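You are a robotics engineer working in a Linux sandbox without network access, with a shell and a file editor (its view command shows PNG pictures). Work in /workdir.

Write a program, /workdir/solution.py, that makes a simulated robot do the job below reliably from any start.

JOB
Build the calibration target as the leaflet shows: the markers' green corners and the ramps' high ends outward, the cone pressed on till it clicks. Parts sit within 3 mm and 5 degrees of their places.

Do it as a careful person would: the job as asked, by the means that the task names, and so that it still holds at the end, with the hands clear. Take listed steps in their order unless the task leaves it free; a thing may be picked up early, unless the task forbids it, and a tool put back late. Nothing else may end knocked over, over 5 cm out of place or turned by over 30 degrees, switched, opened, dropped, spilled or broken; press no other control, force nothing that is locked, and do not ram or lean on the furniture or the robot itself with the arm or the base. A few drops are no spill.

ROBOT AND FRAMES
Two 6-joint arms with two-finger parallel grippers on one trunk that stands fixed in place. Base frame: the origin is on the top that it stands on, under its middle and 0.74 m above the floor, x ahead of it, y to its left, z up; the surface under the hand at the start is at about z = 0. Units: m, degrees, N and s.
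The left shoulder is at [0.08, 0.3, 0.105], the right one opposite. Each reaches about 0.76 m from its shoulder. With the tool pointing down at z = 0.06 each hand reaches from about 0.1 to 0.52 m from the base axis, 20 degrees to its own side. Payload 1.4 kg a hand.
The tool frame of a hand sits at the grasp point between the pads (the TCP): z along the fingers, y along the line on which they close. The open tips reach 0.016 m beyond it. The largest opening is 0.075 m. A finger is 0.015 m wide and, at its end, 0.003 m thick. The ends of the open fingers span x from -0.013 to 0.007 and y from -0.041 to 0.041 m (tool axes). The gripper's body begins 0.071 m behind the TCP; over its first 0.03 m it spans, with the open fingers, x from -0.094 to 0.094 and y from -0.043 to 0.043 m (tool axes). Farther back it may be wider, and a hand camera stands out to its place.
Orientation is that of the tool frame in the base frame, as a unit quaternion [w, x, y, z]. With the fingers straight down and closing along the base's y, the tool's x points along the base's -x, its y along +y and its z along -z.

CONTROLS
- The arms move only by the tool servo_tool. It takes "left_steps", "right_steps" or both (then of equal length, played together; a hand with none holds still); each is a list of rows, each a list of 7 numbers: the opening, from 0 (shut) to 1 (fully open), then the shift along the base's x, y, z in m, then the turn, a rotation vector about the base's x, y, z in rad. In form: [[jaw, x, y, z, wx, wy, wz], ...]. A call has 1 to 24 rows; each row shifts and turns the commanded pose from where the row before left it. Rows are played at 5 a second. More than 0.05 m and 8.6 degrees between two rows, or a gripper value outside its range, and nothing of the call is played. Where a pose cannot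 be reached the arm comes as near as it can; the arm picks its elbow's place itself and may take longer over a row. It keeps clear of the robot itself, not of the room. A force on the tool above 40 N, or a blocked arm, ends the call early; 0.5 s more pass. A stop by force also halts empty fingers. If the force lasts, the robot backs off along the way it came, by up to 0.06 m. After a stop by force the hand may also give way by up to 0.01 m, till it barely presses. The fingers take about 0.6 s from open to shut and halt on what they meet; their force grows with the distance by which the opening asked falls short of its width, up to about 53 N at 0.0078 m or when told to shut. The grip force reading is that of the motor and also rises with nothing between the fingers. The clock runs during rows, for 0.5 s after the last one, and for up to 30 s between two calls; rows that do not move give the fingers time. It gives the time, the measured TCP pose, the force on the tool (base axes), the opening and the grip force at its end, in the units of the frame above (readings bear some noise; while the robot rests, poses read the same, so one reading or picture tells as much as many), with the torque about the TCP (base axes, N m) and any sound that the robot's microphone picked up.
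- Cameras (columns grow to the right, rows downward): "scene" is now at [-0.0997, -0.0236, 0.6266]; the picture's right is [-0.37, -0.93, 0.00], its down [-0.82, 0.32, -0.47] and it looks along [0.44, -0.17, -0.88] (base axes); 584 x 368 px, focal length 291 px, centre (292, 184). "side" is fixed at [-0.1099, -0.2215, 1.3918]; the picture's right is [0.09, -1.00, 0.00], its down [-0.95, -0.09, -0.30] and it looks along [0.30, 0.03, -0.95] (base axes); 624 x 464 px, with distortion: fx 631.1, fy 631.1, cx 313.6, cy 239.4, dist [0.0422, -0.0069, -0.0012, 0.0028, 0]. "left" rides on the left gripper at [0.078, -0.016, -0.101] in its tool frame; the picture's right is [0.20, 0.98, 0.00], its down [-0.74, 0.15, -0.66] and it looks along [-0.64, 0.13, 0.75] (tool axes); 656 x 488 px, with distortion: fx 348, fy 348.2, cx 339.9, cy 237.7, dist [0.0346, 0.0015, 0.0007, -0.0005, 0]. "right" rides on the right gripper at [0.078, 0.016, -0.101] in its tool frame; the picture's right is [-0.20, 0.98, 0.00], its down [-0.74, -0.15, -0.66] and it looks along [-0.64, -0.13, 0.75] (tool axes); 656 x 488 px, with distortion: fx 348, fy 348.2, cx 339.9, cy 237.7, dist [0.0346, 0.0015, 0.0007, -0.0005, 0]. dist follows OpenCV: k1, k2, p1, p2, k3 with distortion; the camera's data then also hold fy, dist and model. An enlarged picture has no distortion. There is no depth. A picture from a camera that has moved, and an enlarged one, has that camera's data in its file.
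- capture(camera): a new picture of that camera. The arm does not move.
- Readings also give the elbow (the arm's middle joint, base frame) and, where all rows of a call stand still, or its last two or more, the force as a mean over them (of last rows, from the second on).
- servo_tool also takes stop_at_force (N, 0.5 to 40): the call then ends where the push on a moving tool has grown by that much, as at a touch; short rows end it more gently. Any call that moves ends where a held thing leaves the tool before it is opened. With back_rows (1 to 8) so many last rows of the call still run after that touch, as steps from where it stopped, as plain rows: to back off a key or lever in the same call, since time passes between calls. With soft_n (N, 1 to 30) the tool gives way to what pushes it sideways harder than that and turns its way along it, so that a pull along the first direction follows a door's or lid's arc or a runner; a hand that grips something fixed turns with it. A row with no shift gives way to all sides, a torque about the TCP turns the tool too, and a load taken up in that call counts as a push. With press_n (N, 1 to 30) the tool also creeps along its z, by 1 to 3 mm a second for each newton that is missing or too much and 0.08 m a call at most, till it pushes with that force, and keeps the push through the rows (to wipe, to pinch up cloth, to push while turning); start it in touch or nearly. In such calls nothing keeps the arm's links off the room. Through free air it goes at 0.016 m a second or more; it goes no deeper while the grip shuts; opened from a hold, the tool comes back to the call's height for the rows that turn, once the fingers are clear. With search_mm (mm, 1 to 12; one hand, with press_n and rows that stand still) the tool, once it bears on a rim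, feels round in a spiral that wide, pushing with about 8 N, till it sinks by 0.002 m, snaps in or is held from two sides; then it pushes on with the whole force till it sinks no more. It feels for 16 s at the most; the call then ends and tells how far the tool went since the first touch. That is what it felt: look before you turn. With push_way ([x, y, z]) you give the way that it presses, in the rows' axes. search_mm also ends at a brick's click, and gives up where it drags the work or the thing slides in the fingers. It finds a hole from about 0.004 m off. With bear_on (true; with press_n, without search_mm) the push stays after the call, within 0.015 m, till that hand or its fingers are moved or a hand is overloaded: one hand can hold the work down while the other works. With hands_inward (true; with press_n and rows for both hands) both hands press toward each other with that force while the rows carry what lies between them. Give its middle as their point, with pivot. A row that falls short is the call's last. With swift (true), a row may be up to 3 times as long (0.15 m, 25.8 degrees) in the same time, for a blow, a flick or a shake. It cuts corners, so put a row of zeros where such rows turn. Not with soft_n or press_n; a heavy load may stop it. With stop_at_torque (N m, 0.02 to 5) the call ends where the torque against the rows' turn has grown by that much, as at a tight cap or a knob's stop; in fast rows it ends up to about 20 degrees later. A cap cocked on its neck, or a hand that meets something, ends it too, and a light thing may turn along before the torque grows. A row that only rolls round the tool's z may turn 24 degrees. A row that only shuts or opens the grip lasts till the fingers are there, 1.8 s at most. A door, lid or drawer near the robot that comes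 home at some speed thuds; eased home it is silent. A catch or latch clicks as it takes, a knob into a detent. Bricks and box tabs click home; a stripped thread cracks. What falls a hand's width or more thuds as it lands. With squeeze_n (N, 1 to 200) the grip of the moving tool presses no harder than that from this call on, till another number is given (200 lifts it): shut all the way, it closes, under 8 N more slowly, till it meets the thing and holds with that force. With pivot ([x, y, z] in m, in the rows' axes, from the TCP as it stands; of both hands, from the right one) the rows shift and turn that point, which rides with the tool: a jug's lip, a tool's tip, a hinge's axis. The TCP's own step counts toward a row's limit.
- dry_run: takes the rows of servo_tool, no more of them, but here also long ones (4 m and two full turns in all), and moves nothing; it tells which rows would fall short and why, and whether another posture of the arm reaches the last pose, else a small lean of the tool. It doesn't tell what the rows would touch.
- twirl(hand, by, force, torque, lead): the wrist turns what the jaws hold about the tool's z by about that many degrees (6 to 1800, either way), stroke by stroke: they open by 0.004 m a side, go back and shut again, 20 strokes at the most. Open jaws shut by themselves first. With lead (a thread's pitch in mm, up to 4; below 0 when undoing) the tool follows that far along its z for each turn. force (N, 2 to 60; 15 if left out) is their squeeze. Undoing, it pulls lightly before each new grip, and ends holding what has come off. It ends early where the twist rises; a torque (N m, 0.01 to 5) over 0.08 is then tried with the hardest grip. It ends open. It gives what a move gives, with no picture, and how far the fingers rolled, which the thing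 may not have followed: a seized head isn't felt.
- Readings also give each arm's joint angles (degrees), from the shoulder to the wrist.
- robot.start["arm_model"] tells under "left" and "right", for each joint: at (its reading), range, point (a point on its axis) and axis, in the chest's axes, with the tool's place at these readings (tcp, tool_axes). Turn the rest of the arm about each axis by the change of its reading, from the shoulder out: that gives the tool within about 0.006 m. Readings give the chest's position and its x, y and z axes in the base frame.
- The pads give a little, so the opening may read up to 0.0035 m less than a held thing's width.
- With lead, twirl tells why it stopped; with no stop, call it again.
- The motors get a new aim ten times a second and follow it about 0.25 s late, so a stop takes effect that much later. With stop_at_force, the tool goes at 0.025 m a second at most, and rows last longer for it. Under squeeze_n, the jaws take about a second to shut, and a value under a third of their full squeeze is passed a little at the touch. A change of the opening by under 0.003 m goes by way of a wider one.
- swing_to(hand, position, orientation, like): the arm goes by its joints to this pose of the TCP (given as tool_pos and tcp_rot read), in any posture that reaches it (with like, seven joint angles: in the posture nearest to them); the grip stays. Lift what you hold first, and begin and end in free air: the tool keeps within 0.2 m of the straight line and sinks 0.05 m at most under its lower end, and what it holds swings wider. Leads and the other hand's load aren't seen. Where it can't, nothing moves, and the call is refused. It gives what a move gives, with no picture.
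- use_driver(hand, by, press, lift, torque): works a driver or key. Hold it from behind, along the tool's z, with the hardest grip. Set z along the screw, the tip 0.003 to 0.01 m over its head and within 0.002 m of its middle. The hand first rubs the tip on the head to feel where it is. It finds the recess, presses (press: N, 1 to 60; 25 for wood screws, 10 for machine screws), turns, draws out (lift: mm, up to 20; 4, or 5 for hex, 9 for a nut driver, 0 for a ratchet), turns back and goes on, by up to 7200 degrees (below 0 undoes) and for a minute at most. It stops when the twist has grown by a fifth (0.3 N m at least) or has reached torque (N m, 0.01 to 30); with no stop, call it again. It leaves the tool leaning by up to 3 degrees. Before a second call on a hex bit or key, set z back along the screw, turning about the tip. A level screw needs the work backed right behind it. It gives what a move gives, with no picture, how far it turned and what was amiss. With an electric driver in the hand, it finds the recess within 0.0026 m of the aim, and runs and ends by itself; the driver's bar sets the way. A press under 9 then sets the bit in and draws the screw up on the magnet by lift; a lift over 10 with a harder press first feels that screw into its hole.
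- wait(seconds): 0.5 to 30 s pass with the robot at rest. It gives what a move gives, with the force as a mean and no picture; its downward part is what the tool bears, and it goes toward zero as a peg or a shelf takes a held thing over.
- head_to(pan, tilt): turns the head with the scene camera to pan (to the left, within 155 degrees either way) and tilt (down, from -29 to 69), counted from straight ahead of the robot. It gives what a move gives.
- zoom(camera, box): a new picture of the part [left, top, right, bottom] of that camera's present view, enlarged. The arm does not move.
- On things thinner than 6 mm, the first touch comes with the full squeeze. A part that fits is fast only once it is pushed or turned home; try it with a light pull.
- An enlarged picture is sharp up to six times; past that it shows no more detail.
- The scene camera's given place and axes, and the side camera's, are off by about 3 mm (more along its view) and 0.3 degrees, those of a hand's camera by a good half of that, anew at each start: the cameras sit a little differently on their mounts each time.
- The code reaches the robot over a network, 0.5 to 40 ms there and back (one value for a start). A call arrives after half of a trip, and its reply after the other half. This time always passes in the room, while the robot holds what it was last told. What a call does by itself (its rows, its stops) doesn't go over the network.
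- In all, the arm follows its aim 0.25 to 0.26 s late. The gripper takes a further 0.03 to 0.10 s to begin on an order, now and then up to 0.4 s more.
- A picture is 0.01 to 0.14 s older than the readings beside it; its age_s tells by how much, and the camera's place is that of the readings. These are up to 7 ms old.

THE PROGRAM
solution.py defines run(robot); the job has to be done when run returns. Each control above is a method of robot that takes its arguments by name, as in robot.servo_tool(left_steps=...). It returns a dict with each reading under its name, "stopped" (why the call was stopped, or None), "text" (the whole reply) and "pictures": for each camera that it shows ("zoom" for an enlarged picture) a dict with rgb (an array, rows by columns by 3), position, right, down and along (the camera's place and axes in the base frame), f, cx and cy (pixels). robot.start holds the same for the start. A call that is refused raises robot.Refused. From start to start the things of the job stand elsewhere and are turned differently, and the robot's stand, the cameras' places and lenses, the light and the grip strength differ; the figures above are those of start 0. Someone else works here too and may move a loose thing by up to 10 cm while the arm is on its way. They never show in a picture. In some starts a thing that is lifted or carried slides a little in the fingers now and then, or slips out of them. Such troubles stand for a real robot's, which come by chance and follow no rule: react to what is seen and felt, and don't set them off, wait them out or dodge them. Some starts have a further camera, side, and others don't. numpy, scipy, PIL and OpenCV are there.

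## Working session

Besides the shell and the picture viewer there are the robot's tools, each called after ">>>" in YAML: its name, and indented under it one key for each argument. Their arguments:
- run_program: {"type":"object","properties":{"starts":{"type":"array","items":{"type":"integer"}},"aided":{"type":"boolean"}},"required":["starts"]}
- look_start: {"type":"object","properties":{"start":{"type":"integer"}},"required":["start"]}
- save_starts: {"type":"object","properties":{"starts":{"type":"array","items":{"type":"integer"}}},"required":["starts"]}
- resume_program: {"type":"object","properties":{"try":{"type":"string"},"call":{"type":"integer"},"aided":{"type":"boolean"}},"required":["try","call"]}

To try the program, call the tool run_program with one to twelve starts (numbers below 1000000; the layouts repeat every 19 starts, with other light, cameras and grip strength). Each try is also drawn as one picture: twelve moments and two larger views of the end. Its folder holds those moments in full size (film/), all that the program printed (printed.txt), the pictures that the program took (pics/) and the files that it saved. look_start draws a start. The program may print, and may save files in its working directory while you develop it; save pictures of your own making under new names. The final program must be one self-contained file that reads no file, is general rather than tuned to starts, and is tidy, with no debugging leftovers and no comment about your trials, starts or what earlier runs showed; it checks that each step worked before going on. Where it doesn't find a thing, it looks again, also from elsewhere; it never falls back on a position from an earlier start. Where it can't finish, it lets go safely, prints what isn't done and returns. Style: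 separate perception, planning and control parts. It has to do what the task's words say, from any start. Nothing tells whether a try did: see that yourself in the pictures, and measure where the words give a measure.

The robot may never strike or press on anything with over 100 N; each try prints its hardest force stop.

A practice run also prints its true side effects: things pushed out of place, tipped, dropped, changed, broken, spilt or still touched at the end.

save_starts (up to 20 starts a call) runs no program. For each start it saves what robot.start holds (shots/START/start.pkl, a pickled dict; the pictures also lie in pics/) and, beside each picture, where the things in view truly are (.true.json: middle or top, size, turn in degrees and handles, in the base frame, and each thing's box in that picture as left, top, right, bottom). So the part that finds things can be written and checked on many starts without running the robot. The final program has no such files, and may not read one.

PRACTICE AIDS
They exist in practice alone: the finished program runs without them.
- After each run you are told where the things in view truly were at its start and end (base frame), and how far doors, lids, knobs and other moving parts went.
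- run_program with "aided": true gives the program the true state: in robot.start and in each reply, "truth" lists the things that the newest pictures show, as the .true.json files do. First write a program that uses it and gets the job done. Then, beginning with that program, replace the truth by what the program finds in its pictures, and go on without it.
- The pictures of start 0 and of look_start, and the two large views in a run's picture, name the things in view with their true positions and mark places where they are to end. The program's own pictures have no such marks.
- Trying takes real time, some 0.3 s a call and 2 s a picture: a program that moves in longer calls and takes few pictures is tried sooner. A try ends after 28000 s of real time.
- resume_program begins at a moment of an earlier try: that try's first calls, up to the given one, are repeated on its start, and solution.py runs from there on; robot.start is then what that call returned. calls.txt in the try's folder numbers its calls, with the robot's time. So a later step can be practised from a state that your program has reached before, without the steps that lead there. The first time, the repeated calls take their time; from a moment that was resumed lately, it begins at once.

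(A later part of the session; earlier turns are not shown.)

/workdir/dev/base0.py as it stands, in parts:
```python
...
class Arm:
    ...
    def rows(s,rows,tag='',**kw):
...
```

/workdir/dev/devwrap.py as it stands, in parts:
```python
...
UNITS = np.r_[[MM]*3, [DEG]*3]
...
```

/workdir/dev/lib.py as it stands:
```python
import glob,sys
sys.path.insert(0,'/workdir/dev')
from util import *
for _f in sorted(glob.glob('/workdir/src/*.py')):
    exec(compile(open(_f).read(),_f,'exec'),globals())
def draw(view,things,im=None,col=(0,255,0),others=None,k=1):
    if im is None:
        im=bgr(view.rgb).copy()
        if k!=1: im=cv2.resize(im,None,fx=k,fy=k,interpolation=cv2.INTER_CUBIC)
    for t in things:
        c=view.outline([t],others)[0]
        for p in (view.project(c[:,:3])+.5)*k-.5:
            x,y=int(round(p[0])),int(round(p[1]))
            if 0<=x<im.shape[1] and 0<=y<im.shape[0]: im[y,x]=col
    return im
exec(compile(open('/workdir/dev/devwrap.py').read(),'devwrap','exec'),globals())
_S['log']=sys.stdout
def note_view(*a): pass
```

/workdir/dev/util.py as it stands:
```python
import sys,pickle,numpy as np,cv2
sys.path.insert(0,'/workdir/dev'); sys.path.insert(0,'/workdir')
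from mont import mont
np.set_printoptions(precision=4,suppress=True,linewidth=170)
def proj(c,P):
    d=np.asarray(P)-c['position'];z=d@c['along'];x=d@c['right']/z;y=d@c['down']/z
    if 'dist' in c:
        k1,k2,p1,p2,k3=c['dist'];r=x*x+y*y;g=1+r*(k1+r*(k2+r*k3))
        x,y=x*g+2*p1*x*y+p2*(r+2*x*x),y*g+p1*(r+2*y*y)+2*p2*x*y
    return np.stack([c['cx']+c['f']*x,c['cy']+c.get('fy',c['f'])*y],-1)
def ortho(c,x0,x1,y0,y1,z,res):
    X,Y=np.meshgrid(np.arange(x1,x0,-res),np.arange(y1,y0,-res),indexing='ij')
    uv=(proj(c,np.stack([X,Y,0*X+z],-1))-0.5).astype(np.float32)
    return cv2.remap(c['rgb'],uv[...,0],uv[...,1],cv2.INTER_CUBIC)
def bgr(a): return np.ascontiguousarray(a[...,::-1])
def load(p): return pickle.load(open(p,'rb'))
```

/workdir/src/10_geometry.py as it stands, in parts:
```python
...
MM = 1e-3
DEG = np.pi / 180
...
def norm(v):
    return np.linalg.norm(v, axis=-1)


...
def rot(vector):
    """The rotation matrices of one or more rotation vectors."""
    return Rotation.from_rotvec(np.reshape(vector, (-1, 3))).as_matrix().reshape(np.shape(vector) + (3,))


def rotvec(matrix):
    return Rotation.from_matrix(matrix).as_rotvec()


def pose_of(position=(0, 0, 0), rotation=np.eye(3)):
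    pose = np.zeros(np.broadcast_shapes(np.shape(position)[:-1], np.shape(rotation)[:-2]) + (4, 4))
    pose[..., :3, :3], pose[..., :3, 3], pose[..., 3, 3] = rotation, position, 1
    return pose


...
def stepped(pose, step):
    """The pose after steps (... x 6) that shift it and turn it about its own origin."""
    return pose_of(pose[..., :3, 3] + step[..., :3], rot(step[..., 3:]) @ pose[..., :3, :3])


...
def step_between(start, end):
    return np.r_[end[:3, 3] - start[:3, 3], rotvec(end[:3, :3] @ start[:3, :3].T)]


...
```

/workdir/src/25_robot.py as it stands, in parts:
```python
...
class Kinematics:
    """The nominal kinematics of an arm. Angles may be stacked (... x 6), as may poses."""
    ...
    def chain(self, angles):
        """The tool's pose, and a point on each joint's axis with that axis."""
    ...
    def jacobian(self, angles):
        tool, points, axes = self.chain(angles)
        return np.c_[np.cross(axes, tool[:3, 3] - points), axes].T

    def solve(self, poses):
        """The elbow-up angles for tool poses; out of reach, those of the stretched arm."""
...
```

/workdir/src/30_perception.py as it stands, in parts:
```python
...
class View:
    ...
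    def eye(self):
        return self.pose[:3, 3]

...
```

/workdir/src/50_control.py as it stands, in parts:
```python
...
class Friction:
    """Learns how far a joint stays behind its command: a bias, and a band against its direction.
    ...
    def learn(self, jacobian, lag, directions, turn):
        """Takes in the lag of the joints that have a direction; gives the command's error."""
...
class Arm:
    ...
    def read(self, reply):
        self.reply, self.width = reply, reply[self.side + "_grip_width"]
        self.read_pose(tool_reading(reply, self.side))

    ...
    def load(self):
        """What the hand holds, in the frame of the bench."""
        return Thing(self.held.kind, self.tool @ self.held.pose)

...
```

View /workdir/view/a.png

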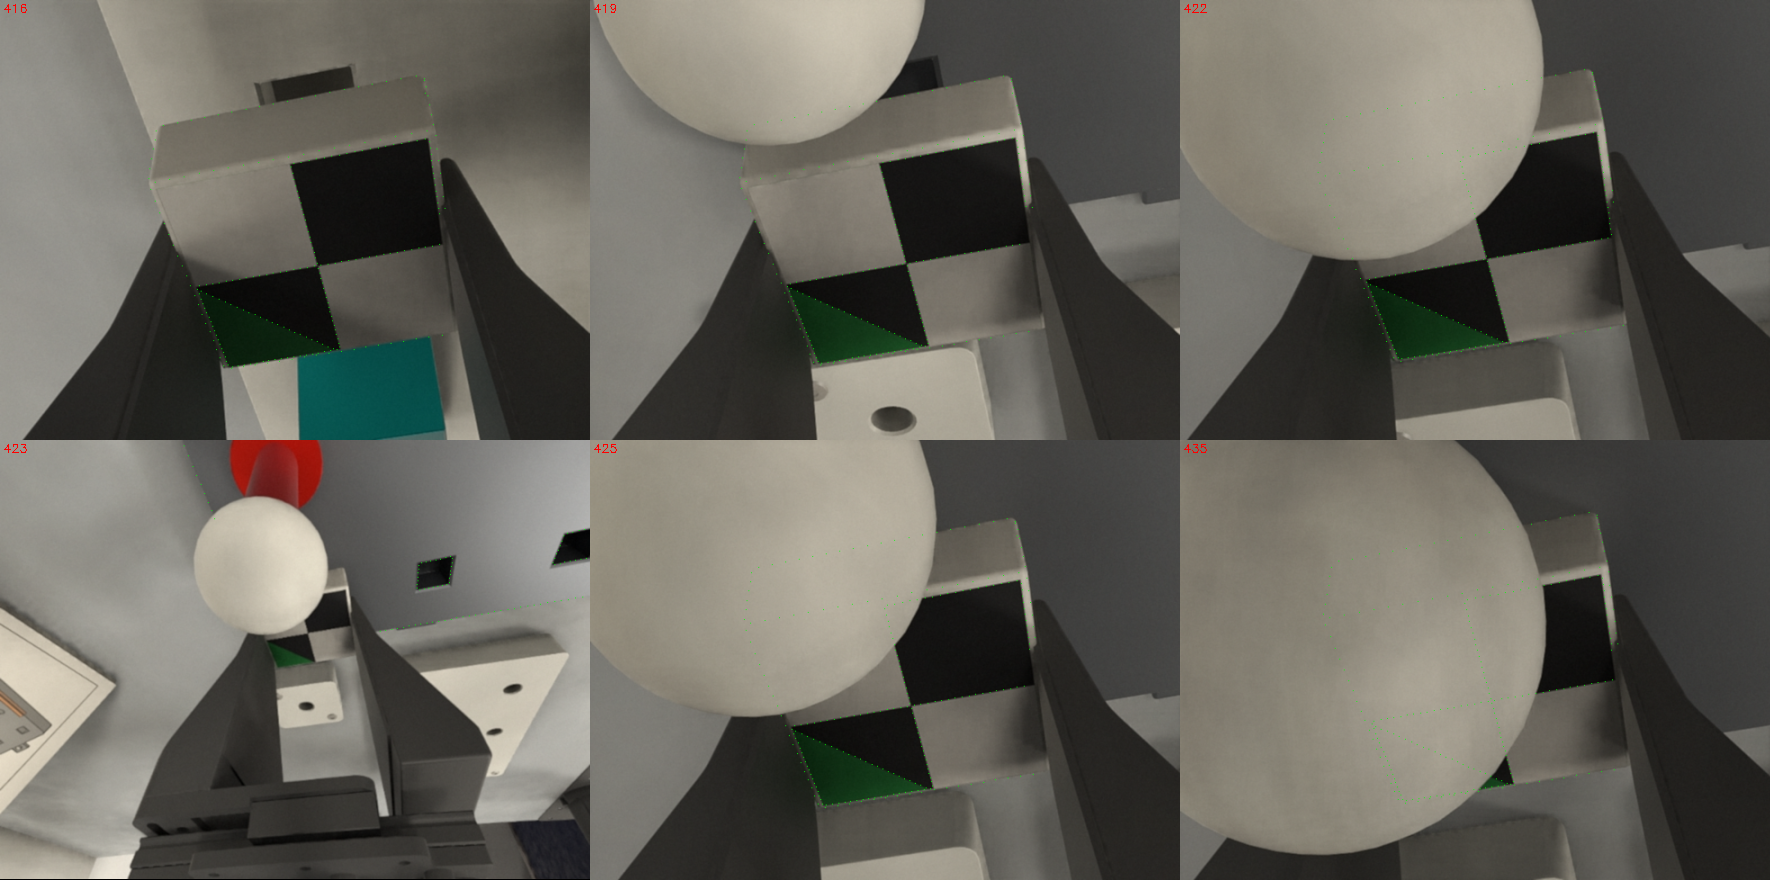

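```bash
cd /workdir && cat > dev/an10.py <<'E'
import sys;sys.path.insert(0,'dev')
from lib import *
for run in sys.argv[1:]:
    L=load(run+'/log.pkl');S=L['start'];k=Kinematics(S['arm_model']['right'],S['chest position'])
    ev=sorted([(w['n'],'m',w['motors']) for w in L['wrench'] if w['side']=='right']+[(f['n'],'p',f['motors']) for f in L['fixes'] if f['side']=='right'],key=lambda e:e[0])
    D={'mp':[],'pp':[]};Q=[]
    for i,(a,b) in enumerate(zip(ev,ev[1:])):
        if b[0]==a[0]+1 and a[1]+b[1] in D and a[0]<450:
            D[a[1]+b[1]].append(step_between(k.chain(a[2])[0],k.chain(b[2])[0])/UNITS)
            if a[1]=='m': Q.append((b[2]-a[2])/DEG*np.sign(a[2]-ev[i-1][2]))
    print(run,'mp sd',np.std(D['mp'],0).round(2),'pp sd',np.std(D['pp'],0)[:3].round(2),'along',np.mean(Q,0).round(2),np.std(Q,0).round(2))
E
python3 dev/an10.py runs/009_*; sed -n 418,432p runs/009_start1/calls.txt | tr '\n' ';'; grep -h "move" runs/009_start1/log.txt | awk '$1>=418 && $1<=433' | cut -c1-150; grep -h -B7 "SETBACK the fingers do not" runs/009_start{1,2,6}/log.txt | cut -c1-150
```

```text
runs/009_start0 mp sd [0.35 0.37 0.15 0.05 0.06 0.04] pp sd [0.06 0.08 0.03] along [-0.   -0.03 -0.02 -0.01 -0.01 -0.02] [0.07 0.13 0.17 0.08 0.05 0.08]
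runs/009_start1 mp sd [0.62 0.7  0.23 0.05 0.05 0.05] pp sd [0.08 0.12 0.08] along [-0.04 -0.    0.02 -0.01 -0.02 -0.1 ] [0.24 0.18 0.32 0.2  0.11 0.19]
runs/009_start10 mp sd [0.3  0.31 0.18 0.05 0.05 0.04] pp sd [0.07 0.04 0.03] along [-0.01 -0.02 -0.02 -0.01 -0.01 -0.02] [0.1  0.16 0.22 0.11 0.06 0.09]
runs/009_start11 mp sd [0.65 0.58 0.17 0.06 0.06 0.04] pp sd [0.09 0.12 0.05] along [-0.   -0.02 -0.05 -0.01 -0.02 -0.01] [0.08 0.15 0.19 0.1  0.05 0.09]
runs/009_start2 mp sd [0.46 0.31 0.16 0.08 0.06 0.05] pp sd [0.07 0.09 0.05] along [-0.02 -0.03 -0.02  0.01 -0.03 -0.04] [0.09 0.15 0.19 0.11 0.07 0.09]
runs/009_start3 mp sd [0.48 0.76 0.23 0.05 0.05 0.05] pp sd [0.06 0.06 0.04] along [-0.02 -0.08 -0.   -0.01 -0.01 -0.06] [0.13 0.26 0.38 0.18 0.08 0.15]
runs/009_start4 mp sd [0.76 0.43 0.18 0.05 0.08 0.05] pp sd [0.06 0.09 0.03] along [-0.02 -0.03 -0.01  0.02 -0.02 -0.05] [0.11 0.24 0.28 0.15 0.09 0.12]
runs/009_start5 mp sd [0.57 0.72 0.21 0.06 0.07 0.04] pp sd [0.05 0.07 0.12] along [-0.02 -0.05 -0.03 -0.02 -0.03 -0.04] [0.12 0.2  0.34 0.17 0.08 0.11]
runs/009_start6 mp sd [0.4  0.24 0.17 0.08 0.06 0.05] pp sd [0.05 0.07 0.05] along [-0.02 -0.01  0.01 -0.01 -0.03 -0.03] [0.1  0.12 0.2  0.19 0.1  0.09]
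runs/009_start7 mp sd [0.28 0.4  0.13 0.05 0.05 0.05] pp sd [0.12 0.15 0.18] along [-0.01 -0.03 -0.    0.   -0.02 -0.01] [0.07 0.11 0.12 0.07 0.05 0.11]
runs/009_start8 mp sd [0.44 0.38 0.18 0.06 0.08 0.05] pp sd [0.06 0.09 0.04] along [-0.01 -0.04 -0.02 -0.03 -0.01 -0.02] [0.1  0.2  0.26 0.15 0.08 0.12]
runs/009_start9 mp sd [0.42 0.31 0.16 0.06 0.09 0.05] pp sd [0.07 0.08 0.05] along [-0.01 -0.05 -0.04  0.01 -0.02 -0.02] [0.07 0.17 0.22 0.13 0.1  0.07]
418 530.8 s servo_tool;419 530.8 s zoom;420 531.1 s capture;421 532.3 s servo_tool;422 532.3 s zoom;423 532.5 s capture;424 533.7 s servo_tool;425 533.8 s zoom;426 534.0 s capture;427 535.2 s servo_tool;428 535.2 s zoom;429 535.4 s capture;430 536.6 s servo_tool;431 536.7 s zoom;432 536.9 s capture;418 531s     move 422.50 err [1.27 0.59 -0.51 0.35 0.03 0.21] dq [-0.18 0.10 -0.06 -0.22 -0.30 -0.37] +++---
421 532s     move 10.00 err [0.84 -0.32 -3.77 -0.26 0.11 0.25] dq [-0.06 0.47 0.25 -0.44 0.11 -0.31] -++-+0
424 534s     move 3.80 err [-0.23 -1.14 -2.76 -0.32 0.35 0.29] dq [-0.09 0.34 0.20 -0.03 -0.01 -0.38] +-+0-0
427 535s     move 4.30 err [0.29 0.53 0.52 0.08 0.05 0.39] dq [0.02 0.06 -0.22 0.17 -0.11 -0.37] ---+00
430 537s     move 1.80 err [1.59 1.26 1.01 0.30 -0.28 0.18] dq [-0.02 -0.00 -0.27 -0.13 -0.05 -0.20] +0+-+0
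433 539s     move 14.70 err [0.01 0.48 -1.46 0.17 -0.12 0.41] dq [0.06 -0.06 0.41 -0.52 -0.06 -0.35] -++--0
30 69s   see spindle 1 step [-0.47 -0.35 0.12 0.01 0.18 -0.01] sd0 2.20 sd [0.25 0.19 0.29 0.17 0.21 1.50] e0.58 c1.00 s1.00
31 71s     move 6.00 err [-2.79 -0.71 -3.93 -0.28 0.60 0.35] dq [0.12 0.12 0.72 -0.22 -0.29 -0.18] --+--0
31 71s grasp error [2.81 0.66 3.90 0.27 -0.61 -0.34]
32 72s     move 4.90 err [-0.35 -2.01 -0.36 -0.24 0.27 -0.12] dq [-0.16 -0.04 0.16 0.25 -0.04 -0.04] ---++0
32 72s grasp error [0.35 2.00 0.35 0.24 -0.27 0.12]
33 73s     move 2.10 err [2.77 1.07 3.51 0.34 -0.37 -0.16] dq [-0.16 0.09 -0.96 0.36 0.03 -0.01] +0--00
33 73s grasp error [-2.76 -1.08 -3.52 -0.34 0.36 0.16]
33 73s SETBACK the fingers do not get round the spindle
--
140 186s   see cone 1 step [-0.27 0.43 -0.28 -0.02 0.09 0.03] sd0 2.30 sd [0.38 0.48 0.36 0.25 0.24 1.51] e0.77 c1.00 s1.00
141 187s     move 9.00 err [0.46 -1.79 -0.09 -0.04 -0.10 -0.22] dq [-0.13 -0.34 0.64 -0.33 0.13 0.03] +++--0
141 187s grasp error [-0.45 1.76 0.09 0.04 0.09 0.21]
142 188s     move 1.80 err [0.31 -1.12 1.61 -0.03 -0.08 -0.20] dq [-0.08 -0.27 0.13 0.11 0.12 0.09] ++-+-0
142 188s grasp error [-0.30 1.11 -1.61 0.03 0.08 0.20]
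143 189s     move 2.00 err [0.81 2.94 3.44 0.31 -0.31 0.06] dq [0.16 0.20 -1.04 0.39 0.07 0.09] ++---0
143 189s grasp error [-0.81 -2.95 -3.45 -0.31 0.31 -0.06]
143 189s SETBACK the fingers do not get round the cone
--
253 341s   see blue ball post 1 step [-0.31 -0.09 0.11 0.05 0.06 0.02] sd0 2.20 sd [0.19 0.09 0.18 0.14 0.13 1.50] e0.79 c1.00 s1.00
254 342s     move 7.10 err [1.12 0.34 0.85 -0.10 -0.10 -0.26] dq [-0.07 0.24 -0.57 0.42 0.14 0.18] +0+--0
254 342s grasp error [-1.12 -0.36 -0.91 0.09 0.09 0.26]
255 343s     move 1.50 err [0.91 0.23 -1.59 -0.09 -0.09 -0.24] dq [-0.06 0.20 0.04 -0.16 0.13 0.18] +-+--0
255 343s grasp error [-0.90 -0.24 1.55 0.09 0.09 0.24]
256 344s     move 1.80 err [-1.21 -4.19 -6.38 -0.99 0.35 -0.20] dq [-0.05 0.11 1.31 -0.32 0.07 0.16] +-0+-0
256 344s grasp error [1.21 4.17 6.33 0.99 -0.35 0.20]
256 344s SETBACK the fingers do not get round the blue ball post
```

```bash
cd /workdir && cat > dev/an11.py <<'E'
import sys;sys.path.insert(0,'dev')
from lib import *
run=sys.argv[1]
L=load(run+'/log.pkl');S=L['start'];k=Kinematics(S['arm_model']['right'],S['chest position'])
ev=sorted([(w['n'],'m',w['motors'],w) for w in L['wrench'] if w['side']=='right']+[(f['n'],'p',f['motors'],f) for f in L['fixes'] if f['side']=='right'],key=lambda e:e[0])
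for a,b in zip(ev,ev[1:]):
    if int(sys.argv[2])<=b[0]<=int(sys.argv[3]): print(b[0],b[1],(step_between(k.chain(a[2])[0],k.chain(b[2])[0])/UNITS).round(2),((b[2]-a[2])/DEG).round(2), (b[3]['lag']/DEG).round(2) if b[1]=='m' else '')
E
python3 dev/an11.py runs/009_start1 418 436; python3 dev/an11.py runs/009_start6 250 257; grep -c "not at rest" runs/009_start1/log.txt
```

```text
418 m [ -30.37  161.09 -103.19   -4.57    6.51   51.76] [ 27.9   15.07   4.73 -10.57  -3.49 -23.7 ] [ 0.64  0.36  1.2  -0.8   0.11 -0.26]
419 p [-1.11  1.22  0.19 -0.15 -0.05  0.03] [ 0.33  0.04 -0.09  0.09  0.18  0.28] 
420 p [-0.01 -0.01 -0.11 -0.01  0.    0.  ] [ 0.    0.01  0.02 -0.02  0.   -0.  ] 
421 m [  3.83  -5.11 -13.48  -0.96   0.26  -0.52] [-0.75  1.21  1.5  -1.86  0.53 -0.28] [-0.14 -0.06  0.9  -0.54  0.38 -0.24]
422 p [-0.71  1.19 -0.04 -0.13 -0.01  0.01] [ 0.26  0.13 -0.15  0.09  0.13  0.24] 
423 p [-0.21  0.45 -0.28  0.02  0.03  0.05] [ 0.06  0.04  0.   -0.04 -0.03  0.02] 
424 m [-2.88  1.56 -0.18  0.44  0.42  0.62] [ 0.22 -0.26  0.36 -0.04 -0.64 -0.35] [ 0.58 -1.22  0.89 -0.54 -0.12 -0.15]
425 p [-1.21  1.44 -0.14 -0.09  0.07  0.01] [ 0.3   0.11 -0.12  0.1   0.04  0.29] 
426 p [ 0.13  0.06 -0.14 -0.03 -0.02 -0.  ] [ 0.01  0.04 -0.02 -0.01  0.03  0.01] 
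427 m [ 4.28 -2.99  3.68  0.36 -0.28 -0.51] [-0.84 -0.25 -0.52  0.36 -0.12 -0.33] [-0.2  -1.15  0.07 -0.31 -0.08 -0.12]
428 p [-0.97  1.32  0.27 -0.09 -0.08 -0.03] [ 0.31  0.01 -0.07  0.03  0.16  0.32] 
429 p [ 0.01  0.    0.    0.   -0.   -0.  ] [-0. -0.  0. -0.  0.  0.] 
430 m [ 0.35  1.88 -0.27  0.08 -0.43  0.48] [ 0.3  -0.03  0.11 -0.44  0.21 -0.2 ] [ 0.53 -1.13  1.35 -0.78  0.52 -0.25]
431 p [-0.93  1.14 -0.03 -0.13 -0.06  0.05] [ 0.29  0.04 -0.04  0.02  0.16  0.23] 
432 p [-0.11  0.   -0.    0.    0.    0.  ] [ 0.01 -0.02  0.02 -0.01 -0.    0.01] 
433 m [  0.94  -4.04 -15.97   0.3    0.57  -0.51] [-0.86  0.56  2.9  -3.2  -0.63 -0.29] [-0.24  0.44  1.18 -1.01 -0.07 -0.19]
434 m [ 0.    0.3   0.8   0.08 -0.08 -0.  ] [ 0.03 -0.1  -0.04  0.03 -0.    0.04] [ 0.13 -0.35  0.59 -0.57  0.18 -0.28]
435 p [-1.21  1.46  0.1  -0.13 -0.02  0.03] [ 0.35  0.06 -0.09  0.07  0.14  0.3 ] 
436 p [ 0.01  0.    0.    0.   -0.01 -0.  ] [ 0.   -0.    0.   -0.01  0.    0.  ] 
250 m [-11.61 351.57  29.39   1.4   -1.61  30.88] [ 55.    56.2  -67.6   13.07   3.38  24.18] [ 0.2   0.74 -0.62  0.57  0.61  0.08]
251 p [-0.13  0.15  0.14 -0.04  0.11  0.08] [-0.01  0.12 -0.22  0.16 -0.1  -0.08] 
252 m [  4.73  -0.25 -29.94  -0.13   0.48  -0.78] [-0.76  0.16  6.58 -6.42 -0.38  0.07] [-0.2   0.77 -0.01  0.12 -0.38  0.05]
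253 p [-0.24  0.22  0.12 -0.03  0.08  0.03] [ 0.02  0.1  -0.18  0.14 -0.06 -0.01] 
254 m [-2.96  0.88 -6.12 -0.25  0.14  0.4 ] [ 0.4   0.23  1.01 -0.96 -0.03  0.  ] [ 0.31  0.41  0.66 -0.48 -0.43  0.04]
255 m [-0.2 -0.1 -2.5  0.   0.  -0. ] [ 0.02 -0.04  0.62 -0.58  0.    0.02] [ 0.31 -0.21  0.18  0.02 -0.44  0.02]
256 m [-2.1  -4.5  -5.1  -0.95  0.44  0.14] [ 0.01 -0.09  1.28 -0.17 -0.06 -0.12] [ 0.31 -0.2  -1.07  0.76 -0.4   0.13]
257 m [ 1.1   0.3  -0.8   0.01 -0.11 -0.11] [-0.08  0.12 -0.01 -0.16  0.1   0.02] [ 0.13  0.13 -0.31  0.37 -0.07 -0.15]
0
```

```bash
cd /workdir && cat > dev/an12.py <<'E'
import sys;sys.path.insert(0,'dev')
from lib import *
R=[]
for run in sys.argv[1:]:
    L=load(run+'/log.pkl');S=L['start'];k=Kinematics(S['arm_model']['right'],S['chest position'])
    txt=open(run+'/log.txt').read().splitlines();bad={int(l.split()[0]) for l in txt if ' stage ' in l or 'insert error' in l}
    W=[w for w in L['wrench'] if w['side']=='right'];prev={b['n']:a for a,b in zip(W,W[1:])}
    last=np.zeros(6)
    for m in L['moves']:
        if m['side']!='right': continue
        if m['n'] not in bad and 20<m['n']<560:
            r=norm(k.chain(m['motors'])[0][:2,3]-k.base[:2]);p=prev[m['n']]
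            R.append(dict(d=m['d'],size=np.abs(m['goal']-m['start'])/DEG,e=(m['lag']-m['bias']-m['d']*m['band'])/DEG,lag=(m['lag']-m['bias'])/DEG,rev=m['d']*last<0,r=np.full(6,r),band=m['band']/DEG,mv=(m['motors']-p['motors'])/DEG,big=np.full(6,np.abs(m['goal']-m['start']).max()/DEG)))
        last=np.where(m['d']!=0,m['d'],last)
A={k:np.array([r[k] for r in R]) for k in R[0]}
for j in range(6):
    a={k:v[:,j] for k,v in A.items()};print('joint',j+1,'band %.2f'%a['band'].mean(),end=' ')
    s=a['d']==0;print('still: n',s.sum(),'moved q50,90,99',np.quantile(np.abs(a['mv'][s]),[.5,.9,.99]).round(2))
    for lo,hi in((0,.25),(.25,.7),(.7,2),(2,10),(10,200)):
        o=f'   {lo}-{hi}:'
        for far in (0,1):
          for rev in(0,1):
            s=(a['d']!=0)&(a['size']>=lo)&(a['size']<hi)&(a['rev']==rev)&((a['r']>.36)==far)
            e=(a['e']*a['d'])[s];o+=f' | {"far" if far else "near"}{"-rev" if rev else ""} n{s.sum():4d} {e.mean():5.2f}±{e.std():.2f}' if s.sum()>5 else ' |'
        print(o)
E
python3 dev/an12.py runs/009_*
```

```text
joint 1 band 0.29 still: n 494 moved q50,90,99 [0.05 0.17 0.33]
   0-0.25: | near n 111  0.05±0.14 | near-rev n 143 -0.00±0.15 | far n 174  0.05±0.10 | far-rev n 157  0.02±0.13
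   0.25-0.7: | near n  24  0.12±0.18 | near-rev n 103  0.03±0.19 | far n  24  0.17±0.19 | far-rev n  84  0.05±0.17
   0.7-2: | | near-rev n  10  0.12±0.23 | | far-rev n   7 -0.00±0.42
   2-10: | | | |
   10-200: | near n  89  0.00±0.27 | near-rev n 154 -0.01±0.22 | far n  59  0.01±0.25 | far-rev n  79 -0.01±0.23
joint 2 band 0.57 still: n 90 moved q50,90,99 [0.07 0.22 0.4 ]
   0-0.25: | near n 122 -0.07±0.23 | near-rev n  83 -0.14±0.25 | far n 160  0.07±0.23 | far-rev n 102 -0.04±0.23
   0.25-0.7: | near n  79 -0.01±0.23 | near-rev n 117  0.01±0.31 | far n 199  0.21±0.26 | far-rev n  73  0.12±0.29
   0.7-2: | near n  49  0.03±0.33 | near-rev n 121  0.02±0.31 | far n  97  0.28±0.31 | far-rev n  48  0.46±0.29
   2-10: | near n  19 -0.04±0.50 | near-rev n  23  0.19±0.43 | far n   9  0.69±1.00 |
   10-200: | near n  83 -0.24±0.50 | near-rev n 109 -0.05±0.49 | far n  83 -0.23±0.61 | far-rev n  53  0.15±0.49
joint 3 band 0.55 still: n 53 moved q50,90,99 [0.1  0.35 0.98]
   0-0.25: | near n  72 -0.12±0.25 | near-rev n  42  0.03±0.17 | far n  78  0.00±0.33 | far-rev n  45 -0.19±0.35
   0.25-0.7: | near n 100  0.03±0.25 | near-rev n  35 -0.07±0.30 | far n 120  0.10±0.34 | far-rev n  60  0.00±0.40
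   0.7-2: | near n  68  0.03±0.24 | near-rev n  24  0.11±0.66 | far n 134  0.21±0.47 | far-rev n  36  0.13±0.51
   2-10: | near n 131 -0.01±0.27 | near-rev n 174 -0.00±0.34 | far n 151  0.10±0.55 | far-rev n  91  0.08±0.42
   10-200: | near n  26  0.22±0.56 | near-rev n 157  0.06±0.41 | far n  20  0.00±0.68 | far-rev n 102  0.18±0.62
joint 4 band 0.40 still: n 65 moved q50,90,99 [0.11 0.38 0.58]
   0-0.25: | near n  46 -0.04±0.16 | near-rev n  34 -0.14±0.24 | far n  71  0.03±0.31 | far-rev n  44 -0.09±0.27
   0.25-0.7: | near n 142  0.09±0.19 | near-rev n  23 -0.01±0.25 | far n  89  0.20±0.34 | far-rev n  59 -0.05±0.36
   0.7-2: | near n  66  0.06±0.26 | near-rev n  26  0.08±0.39 | far n 167  0.34±0.50 | far-rev n  28  0.29±0.48
   2-10: | near n 159  0.07±0.25 | near-rev n 267  0.02±0.30 | far n 170  0.18±0.50 | far-rev n 162  0.04±0.42
   10-200: | near n   9  0.08±0.32 | near-rev n  57 -0.07±0.39 | | far-rev n  34 -0.15±0.52
joint 5 band 0.31 still: n 611 moved q50,90,99 [0.06 0.17 0.35]
   0-0.25: | near n  79  0.05±0.17 | near-rev n 114 -0.01±0.15 | far n 118  0.11±0.17 | far-rev n  88  0.01±0.18
   0.25-0.7: | near n  49  0.07±0.18 | near-rev n  97  0.06±0.20 | far n  99  0.37±0.26 | far-rev n  76  0.05±0.23
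   0.7-2: | near n  27  0.01±0.22 | near-rev n  38  0.00±0.21 | far n  40  0.75±0.77 | far-rev n  17  0.00±0.21
   2-10: | near n  46 -0.06±0.86 | near-rev n  77 -0.12±0.77 | far n  35  0.25±0.57 | far-rev n  44  0.00±0.22
   10-200: | near n  17 -0.45±0.77 | near-rev n  25 -0.10±0.45 | far n  13  0.18±1.48 | far-rev n   9 -0.95±1.28
joint 6 band 0.34 still: n 951 moved q50,90,99 [0.07 0.2  0.43]
   0-0.25: | near n  17  0.09±0.15 | near-rev n  27 -0.08±0.20 | far n  15  0.10±0.13 | far-rev n  25  0.00±0.15
   0.25-0.7: | near n  57 -0.02±0.24 | near-rev n  75  0.04±0.18 | far n  68  0.10±0.20 | far-rev n  85  0.03±0.16
   0.7-2: | near n   7  0.13±0.34 | near-rev n  18  0.03±0.30 | far n   8  0.18±0.30 | far-rev n   9 -0.09±0.30
   2-10: | near n  26  0.05±0.33 | near-rev n  23 -0.00±0.24 | far n   9  0.08±0.21 | far-rev n  18 -0.05±0.18
   10-200: | near n  74  0.04±0.27 | near-rev n 107 -0.02±0.22 | far n  31 -0.08±0.17 | far-rev n  69  0.05±0.26
```

```bash
cd /workdir && cat > dev/an13.py <<'E'
import sys;sys.path.insert(0,'dev')
from lib import *
from scipy.optimize import least_squares
OUT={}
for run in sys.argv[1:]:
    L=load(run+'/log.pkl');S=L['start'];k=Kinematics(S['arm_model']['right'],S['chest position'])
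    txt=open(run+'/log.txt').read().splitlines();bad={int(l.split()[0]) for l in txt if ' stage ' in l or 'insert error' in l}
    lift={int(l.split()[0])+1 for l in txt if ' closed ' in l}
    end=min([int(l.split()[0]) for l in txt if 'SETBACK the corner' in l or ' set False' in l])
    ev=sorted([(w['n'],w['motors']) for w in L['wrench']+L['fixes'] if w['side']=='right'],key=lambda e:e[0]);prev={b[0]:a[1] for a,b in zip(ev,ev[1:])}
    fr=Friction();dp=np.zeros(3);E=np.eye(3);rows=[]
    for m in L['moves']:
        if m['side']!='right' or m['n'] in bad or m['n']>end: continue
        C=k.chain(m['motors']+m['lag'])[0]
        rows.append(dict(n=m['n'],C=pose_of(C[:3,3]-dp,C[:3,:3]@E.T),q=m['motors'],d=m['d'],e=m['lag']-m['bias']-m['d']*m['band'],size=np.abs(m['goal']-m['start']),lift=m['n'] in lift))
        if m['n'] in lift: continue
        chk=np.abs(fr.bias-m['bias']).max()/DEG
        err=fr.learn(k.jacobian(m['motors']),m['lag'],m['d'],m['motors']-prev.get(m['n'],k.at))
        C2=stepped(C,-err);dp+=C2[:3,3]-C[:3,3];E=E@C[:3,:3].T@C2[:3,:3]
    A={x:np.array([r[x] for r in rows]) for x in rows[0]};OUT[run]=(A,S)
    tool,pts,ax=k.chain(A['q']);G=np.cross((tool[:,None,:3,3]+pts[:,5:])/2-pts,ax)[...,2];use=(A['d']!=0)&~A['lift'][:,None]
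    def res(x):
        C=pose_of(A['C'][:,:3,3]+x[:3]*MM,A['C'][:,:3,:3]@rot(x[3:6]*DEG))
        return (k.solve(C)-A['q'])/DEG-x[6:12]-x[12:18]*G-A['d']*(x[18:24]+x[24:30]*np.abs(G))
    x=least_squares(lambda x:np.r_[res(x)[use],.2*x[6:12]/.1,.1*x[12:18],.1*x[24:]],np.zeros(30),loss='soft_l1',f_scale=.3).x
    r=res(x);print(run[5:],'chk %.2f'%chk,'online',np.sqrt(((A['e']/DEG)**2*use).sum(0)/use.sum(0)).round(2),'batch',np.sqrt((r**2*use).sum(0)/use.sum(0)).round(2))
    print('    cmd',x[:6].round(1),'kf',np.r_[dp/MM,rotvec(E)/DEG].round(1),'bias',x[6:12].round(2),'g',x[13:17].round(1),'band',x[18:24].round(2),x[25:29].round(1))
pickle.dump(OUT,open('dev/an13.pkl','wb'))
E
python3 dev/an13.py runs/009_*
```

```text
009_start0 chk 0.00 online [0.15 0.36 0.33 0.26 0.21 0.21] batch [0.14 0.31 0.28 0.22 0.18 0.19]
    cmd [-0.3 -0.8 -1.   0.   0.1  0.1] kf [-1.3 -0.2 -1.7 -0.2  0.2  0.4] bias [-0.14 -0.09  0.   -0.03  0.01 -0.03] g [ 0.1 -0.7 -0.3  0. ] band [0.25 0.15 0.57 0.28 0.22 0.38] [ 1.2 -0.4  0.8  0.1]
009_start1 chk 0.08 online [0.22 0.39 0.44 0.31 0.25 0.28] batch [0.21 0.35 0.5  0.42 0.23 0.24]
    cmd [-0.8 -0.3  2.3 -0.1  0.1  0.1] kf [-0.8 -0.4  1.4  0.1  0.2 -0.2] bias [ 0.   -0.33 -0.06 -0.07 -0.01  0.05] g [ 0.4  0.4 -1.3  1. ] band [0.34 0.19 0.35 0.3  0.31 0.32] [ 1.5  0.6  1.  -1.6]
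009_start10 chk 0.10 online [0.21 0.34 0.43 0.34 0.25 0.32] batch [0.2  0.35 0.38 0.32 0.19 0.31]
    cmd [-0.4  0.4  2.5 -0.  -0.1  0. ] kf [-1.2  0.3  1.1 -0.   0.2 -0.2] bias [-0.   -0.12 -0.    0.09 -0.04  0.04] g [-0.1 -0.4 -2.   0.7] band [0.28 0.23 0.19 0.37 0.3  0.34] [ 0.9  1.2  2.  -0.8]
009_start11 chk 0.00 online [0.19 0.31 0.41 0.32 0.2  0.28] batch [0.2  0.28 0.33 0.27 0.18 0.24]
    cmd [ 0.2 -1.2 -0.9  0.1  0.  -0. ] kf [ 0.2 -1.2 -0.4  0.2 -0.  -0.2] bias [-0.06 -0.14 -0.02 -0.   -0.05  0.03] g [ 0.1 -0.2 -5.3 -0.4] band [ 0.3   0.22 -0.02  0.3   0.35  0.35] [ 1.2  2.   0.7 -0.1]
009_start2 chk 0.08 online [0.19 0.34 0.4  0.28 0.25 0.24] batch [0.19 0.32 0.4  0.32 0.24 0.21]
    cmd [-0.5  0.6  0.1 -0.2 -0.   0. ] kf [-0.1  0.6 -0.2 -0.   0.   0.1] bias [ 0.05 -0.23  0.03 -0.1  -0.07  0.14] g [ 0.3 -0.1 -0.9  1. ] band [0.23 0.14 0.86 0.46 0.33 0.26] [ 1.3 -1.1  0.2 -1.1]
009_start3 chk 0.00 online [0.2  0.36 0.38 0.28 0.17 0.23] batch [0.17 0.39 0.51 0.35 0.22 0.18]
    cmd [ 1.1  1.2  2.3  0.1 -0.3 -0.3] kf [ 1.1  0.3  0.3  0.1 -0.1 -0.3] bias [ 0.18 -0.6   0.03  0.1   0.21 -0.01] g [ 1.  -0.8 -1.6  0.1] band [0.29 0.16 1.27 0.48 0.3  0.29] [ 1.2 -2.8 -1.1  0.5]
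009_start4 chk 0.00 online [0.14 0.34 0.39 0.28 0.29 0.25] batch [0.1  0.21 0.32 0.28 0.22 0.19]
    cmd [ 0.3 -0.  -0.8 -0.1 -0.  -0.1] kf [-0.3 -0.4 -1.2  0.1 -0.1 -0.2] bias [ 0.01 -0.09  0.   -0.16  0.01  0.01] g [ 0.   0.4 -0.9  0.2] band [0.29 0.15 0.52 0.35 0.3  0.29] [1.6 0.  0.4 0.6]
009_start5 chk 0.08 online [0.19 0.31 0.34 0.28 0.34 0.23] batch [0.2  0.28 0.33 0.29 0.31 0.21]
    cmd [-0.3 -0.5  1.4  0.1  0.1  0.1] kf [-0.5 -0.6  0.6  0.1  0.1  0.1] bias [ 0.04 -0.13  0.01  0.14  0.06  0.05] g [-0.2 -0.7  0.   0.8] band [0.24 0.29 0.73 0.38 0.33 0.36] [ 1.1 -0.8 -1.3 -1.5]
009_start6 chk 0.04 online [0.2  0.39 0.4  0.28 0.35 0.2 ] batch [0.19 0.36 0.37 0.25 0.35 0.18]
    cmd [-0.2  0.2 -1.2 -0.  -0.2  0.1] kf [-0.2 -0.  -0.8  0.1 -0.2  0. ] bias [ 0.02 -0.23  0.02 -0.04  0.04  0.06] g [ 0.6 -0.4 -0.6  0.8] band [0.27 0.18 0.39 0.3  0.39 0.36] [ 1.1  0.3  1.2 -2.2]
009_start7 chk 0.00 online [0.15 0.41 0.33 0.23 0.19 0.22] batch [0.15 0.39 0.31 0.23 0.16 0.2 ]
    cmd [-0.3  0.4  1.4 -0.  -0.  -0. ] kf [-0.4  0.4  0.5  0.   0.1  0.1] bias [ 0.03 -0.18 -0.03  0.2   0.04 -0.01] g [-0.1 -1.  -0.5 -0.3] band [0.32 0.09 0.13 0.31 0.28 0.35] [ 1.6  1.3  2.9 -0.3]
009_start8 chk 0.00 online [0.11 0.34 0.32 0.25 0.16 0.24] batch [0.09 0.23 0.3  0.26 0.12 0.16]
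    cmd [ 0.4 -0.4 -0.4  0.   0.1 -0. ] kf [ 0.2 -0.2 -0.4  0.1  0.1 -0.2] bias [-0.05 -0.16 -0.02 -0.12 -0.04  0.  ] g [ 0.9 -0.5 -1.   0.1] band [0.26 0.37 0.45 0.31 0.26 0.3 ] [ 0.7  0.6  0.7 -0.1]
009_start9 chk 0.00 online [0.1  0.3  0.31 0.27 0.23 0.16] batch [0.09 0.29 0.3  0.26 0.19 0.13]
    cmd [ 0.7  0.8  0.5 -0.   0.   0. ] kf [ 0.8  0.9 -0.1  0.   0.1 -0.3] bias [ 0.03 -0.   -0.04 -0.01  0.01 -0.  ] g [ 0.  -0.3 -2.1 -0.4] band [0.25 0.15 0.06 0.39 0.35 0.31] [ 1.3  1.9  2.7 -0.1]
```

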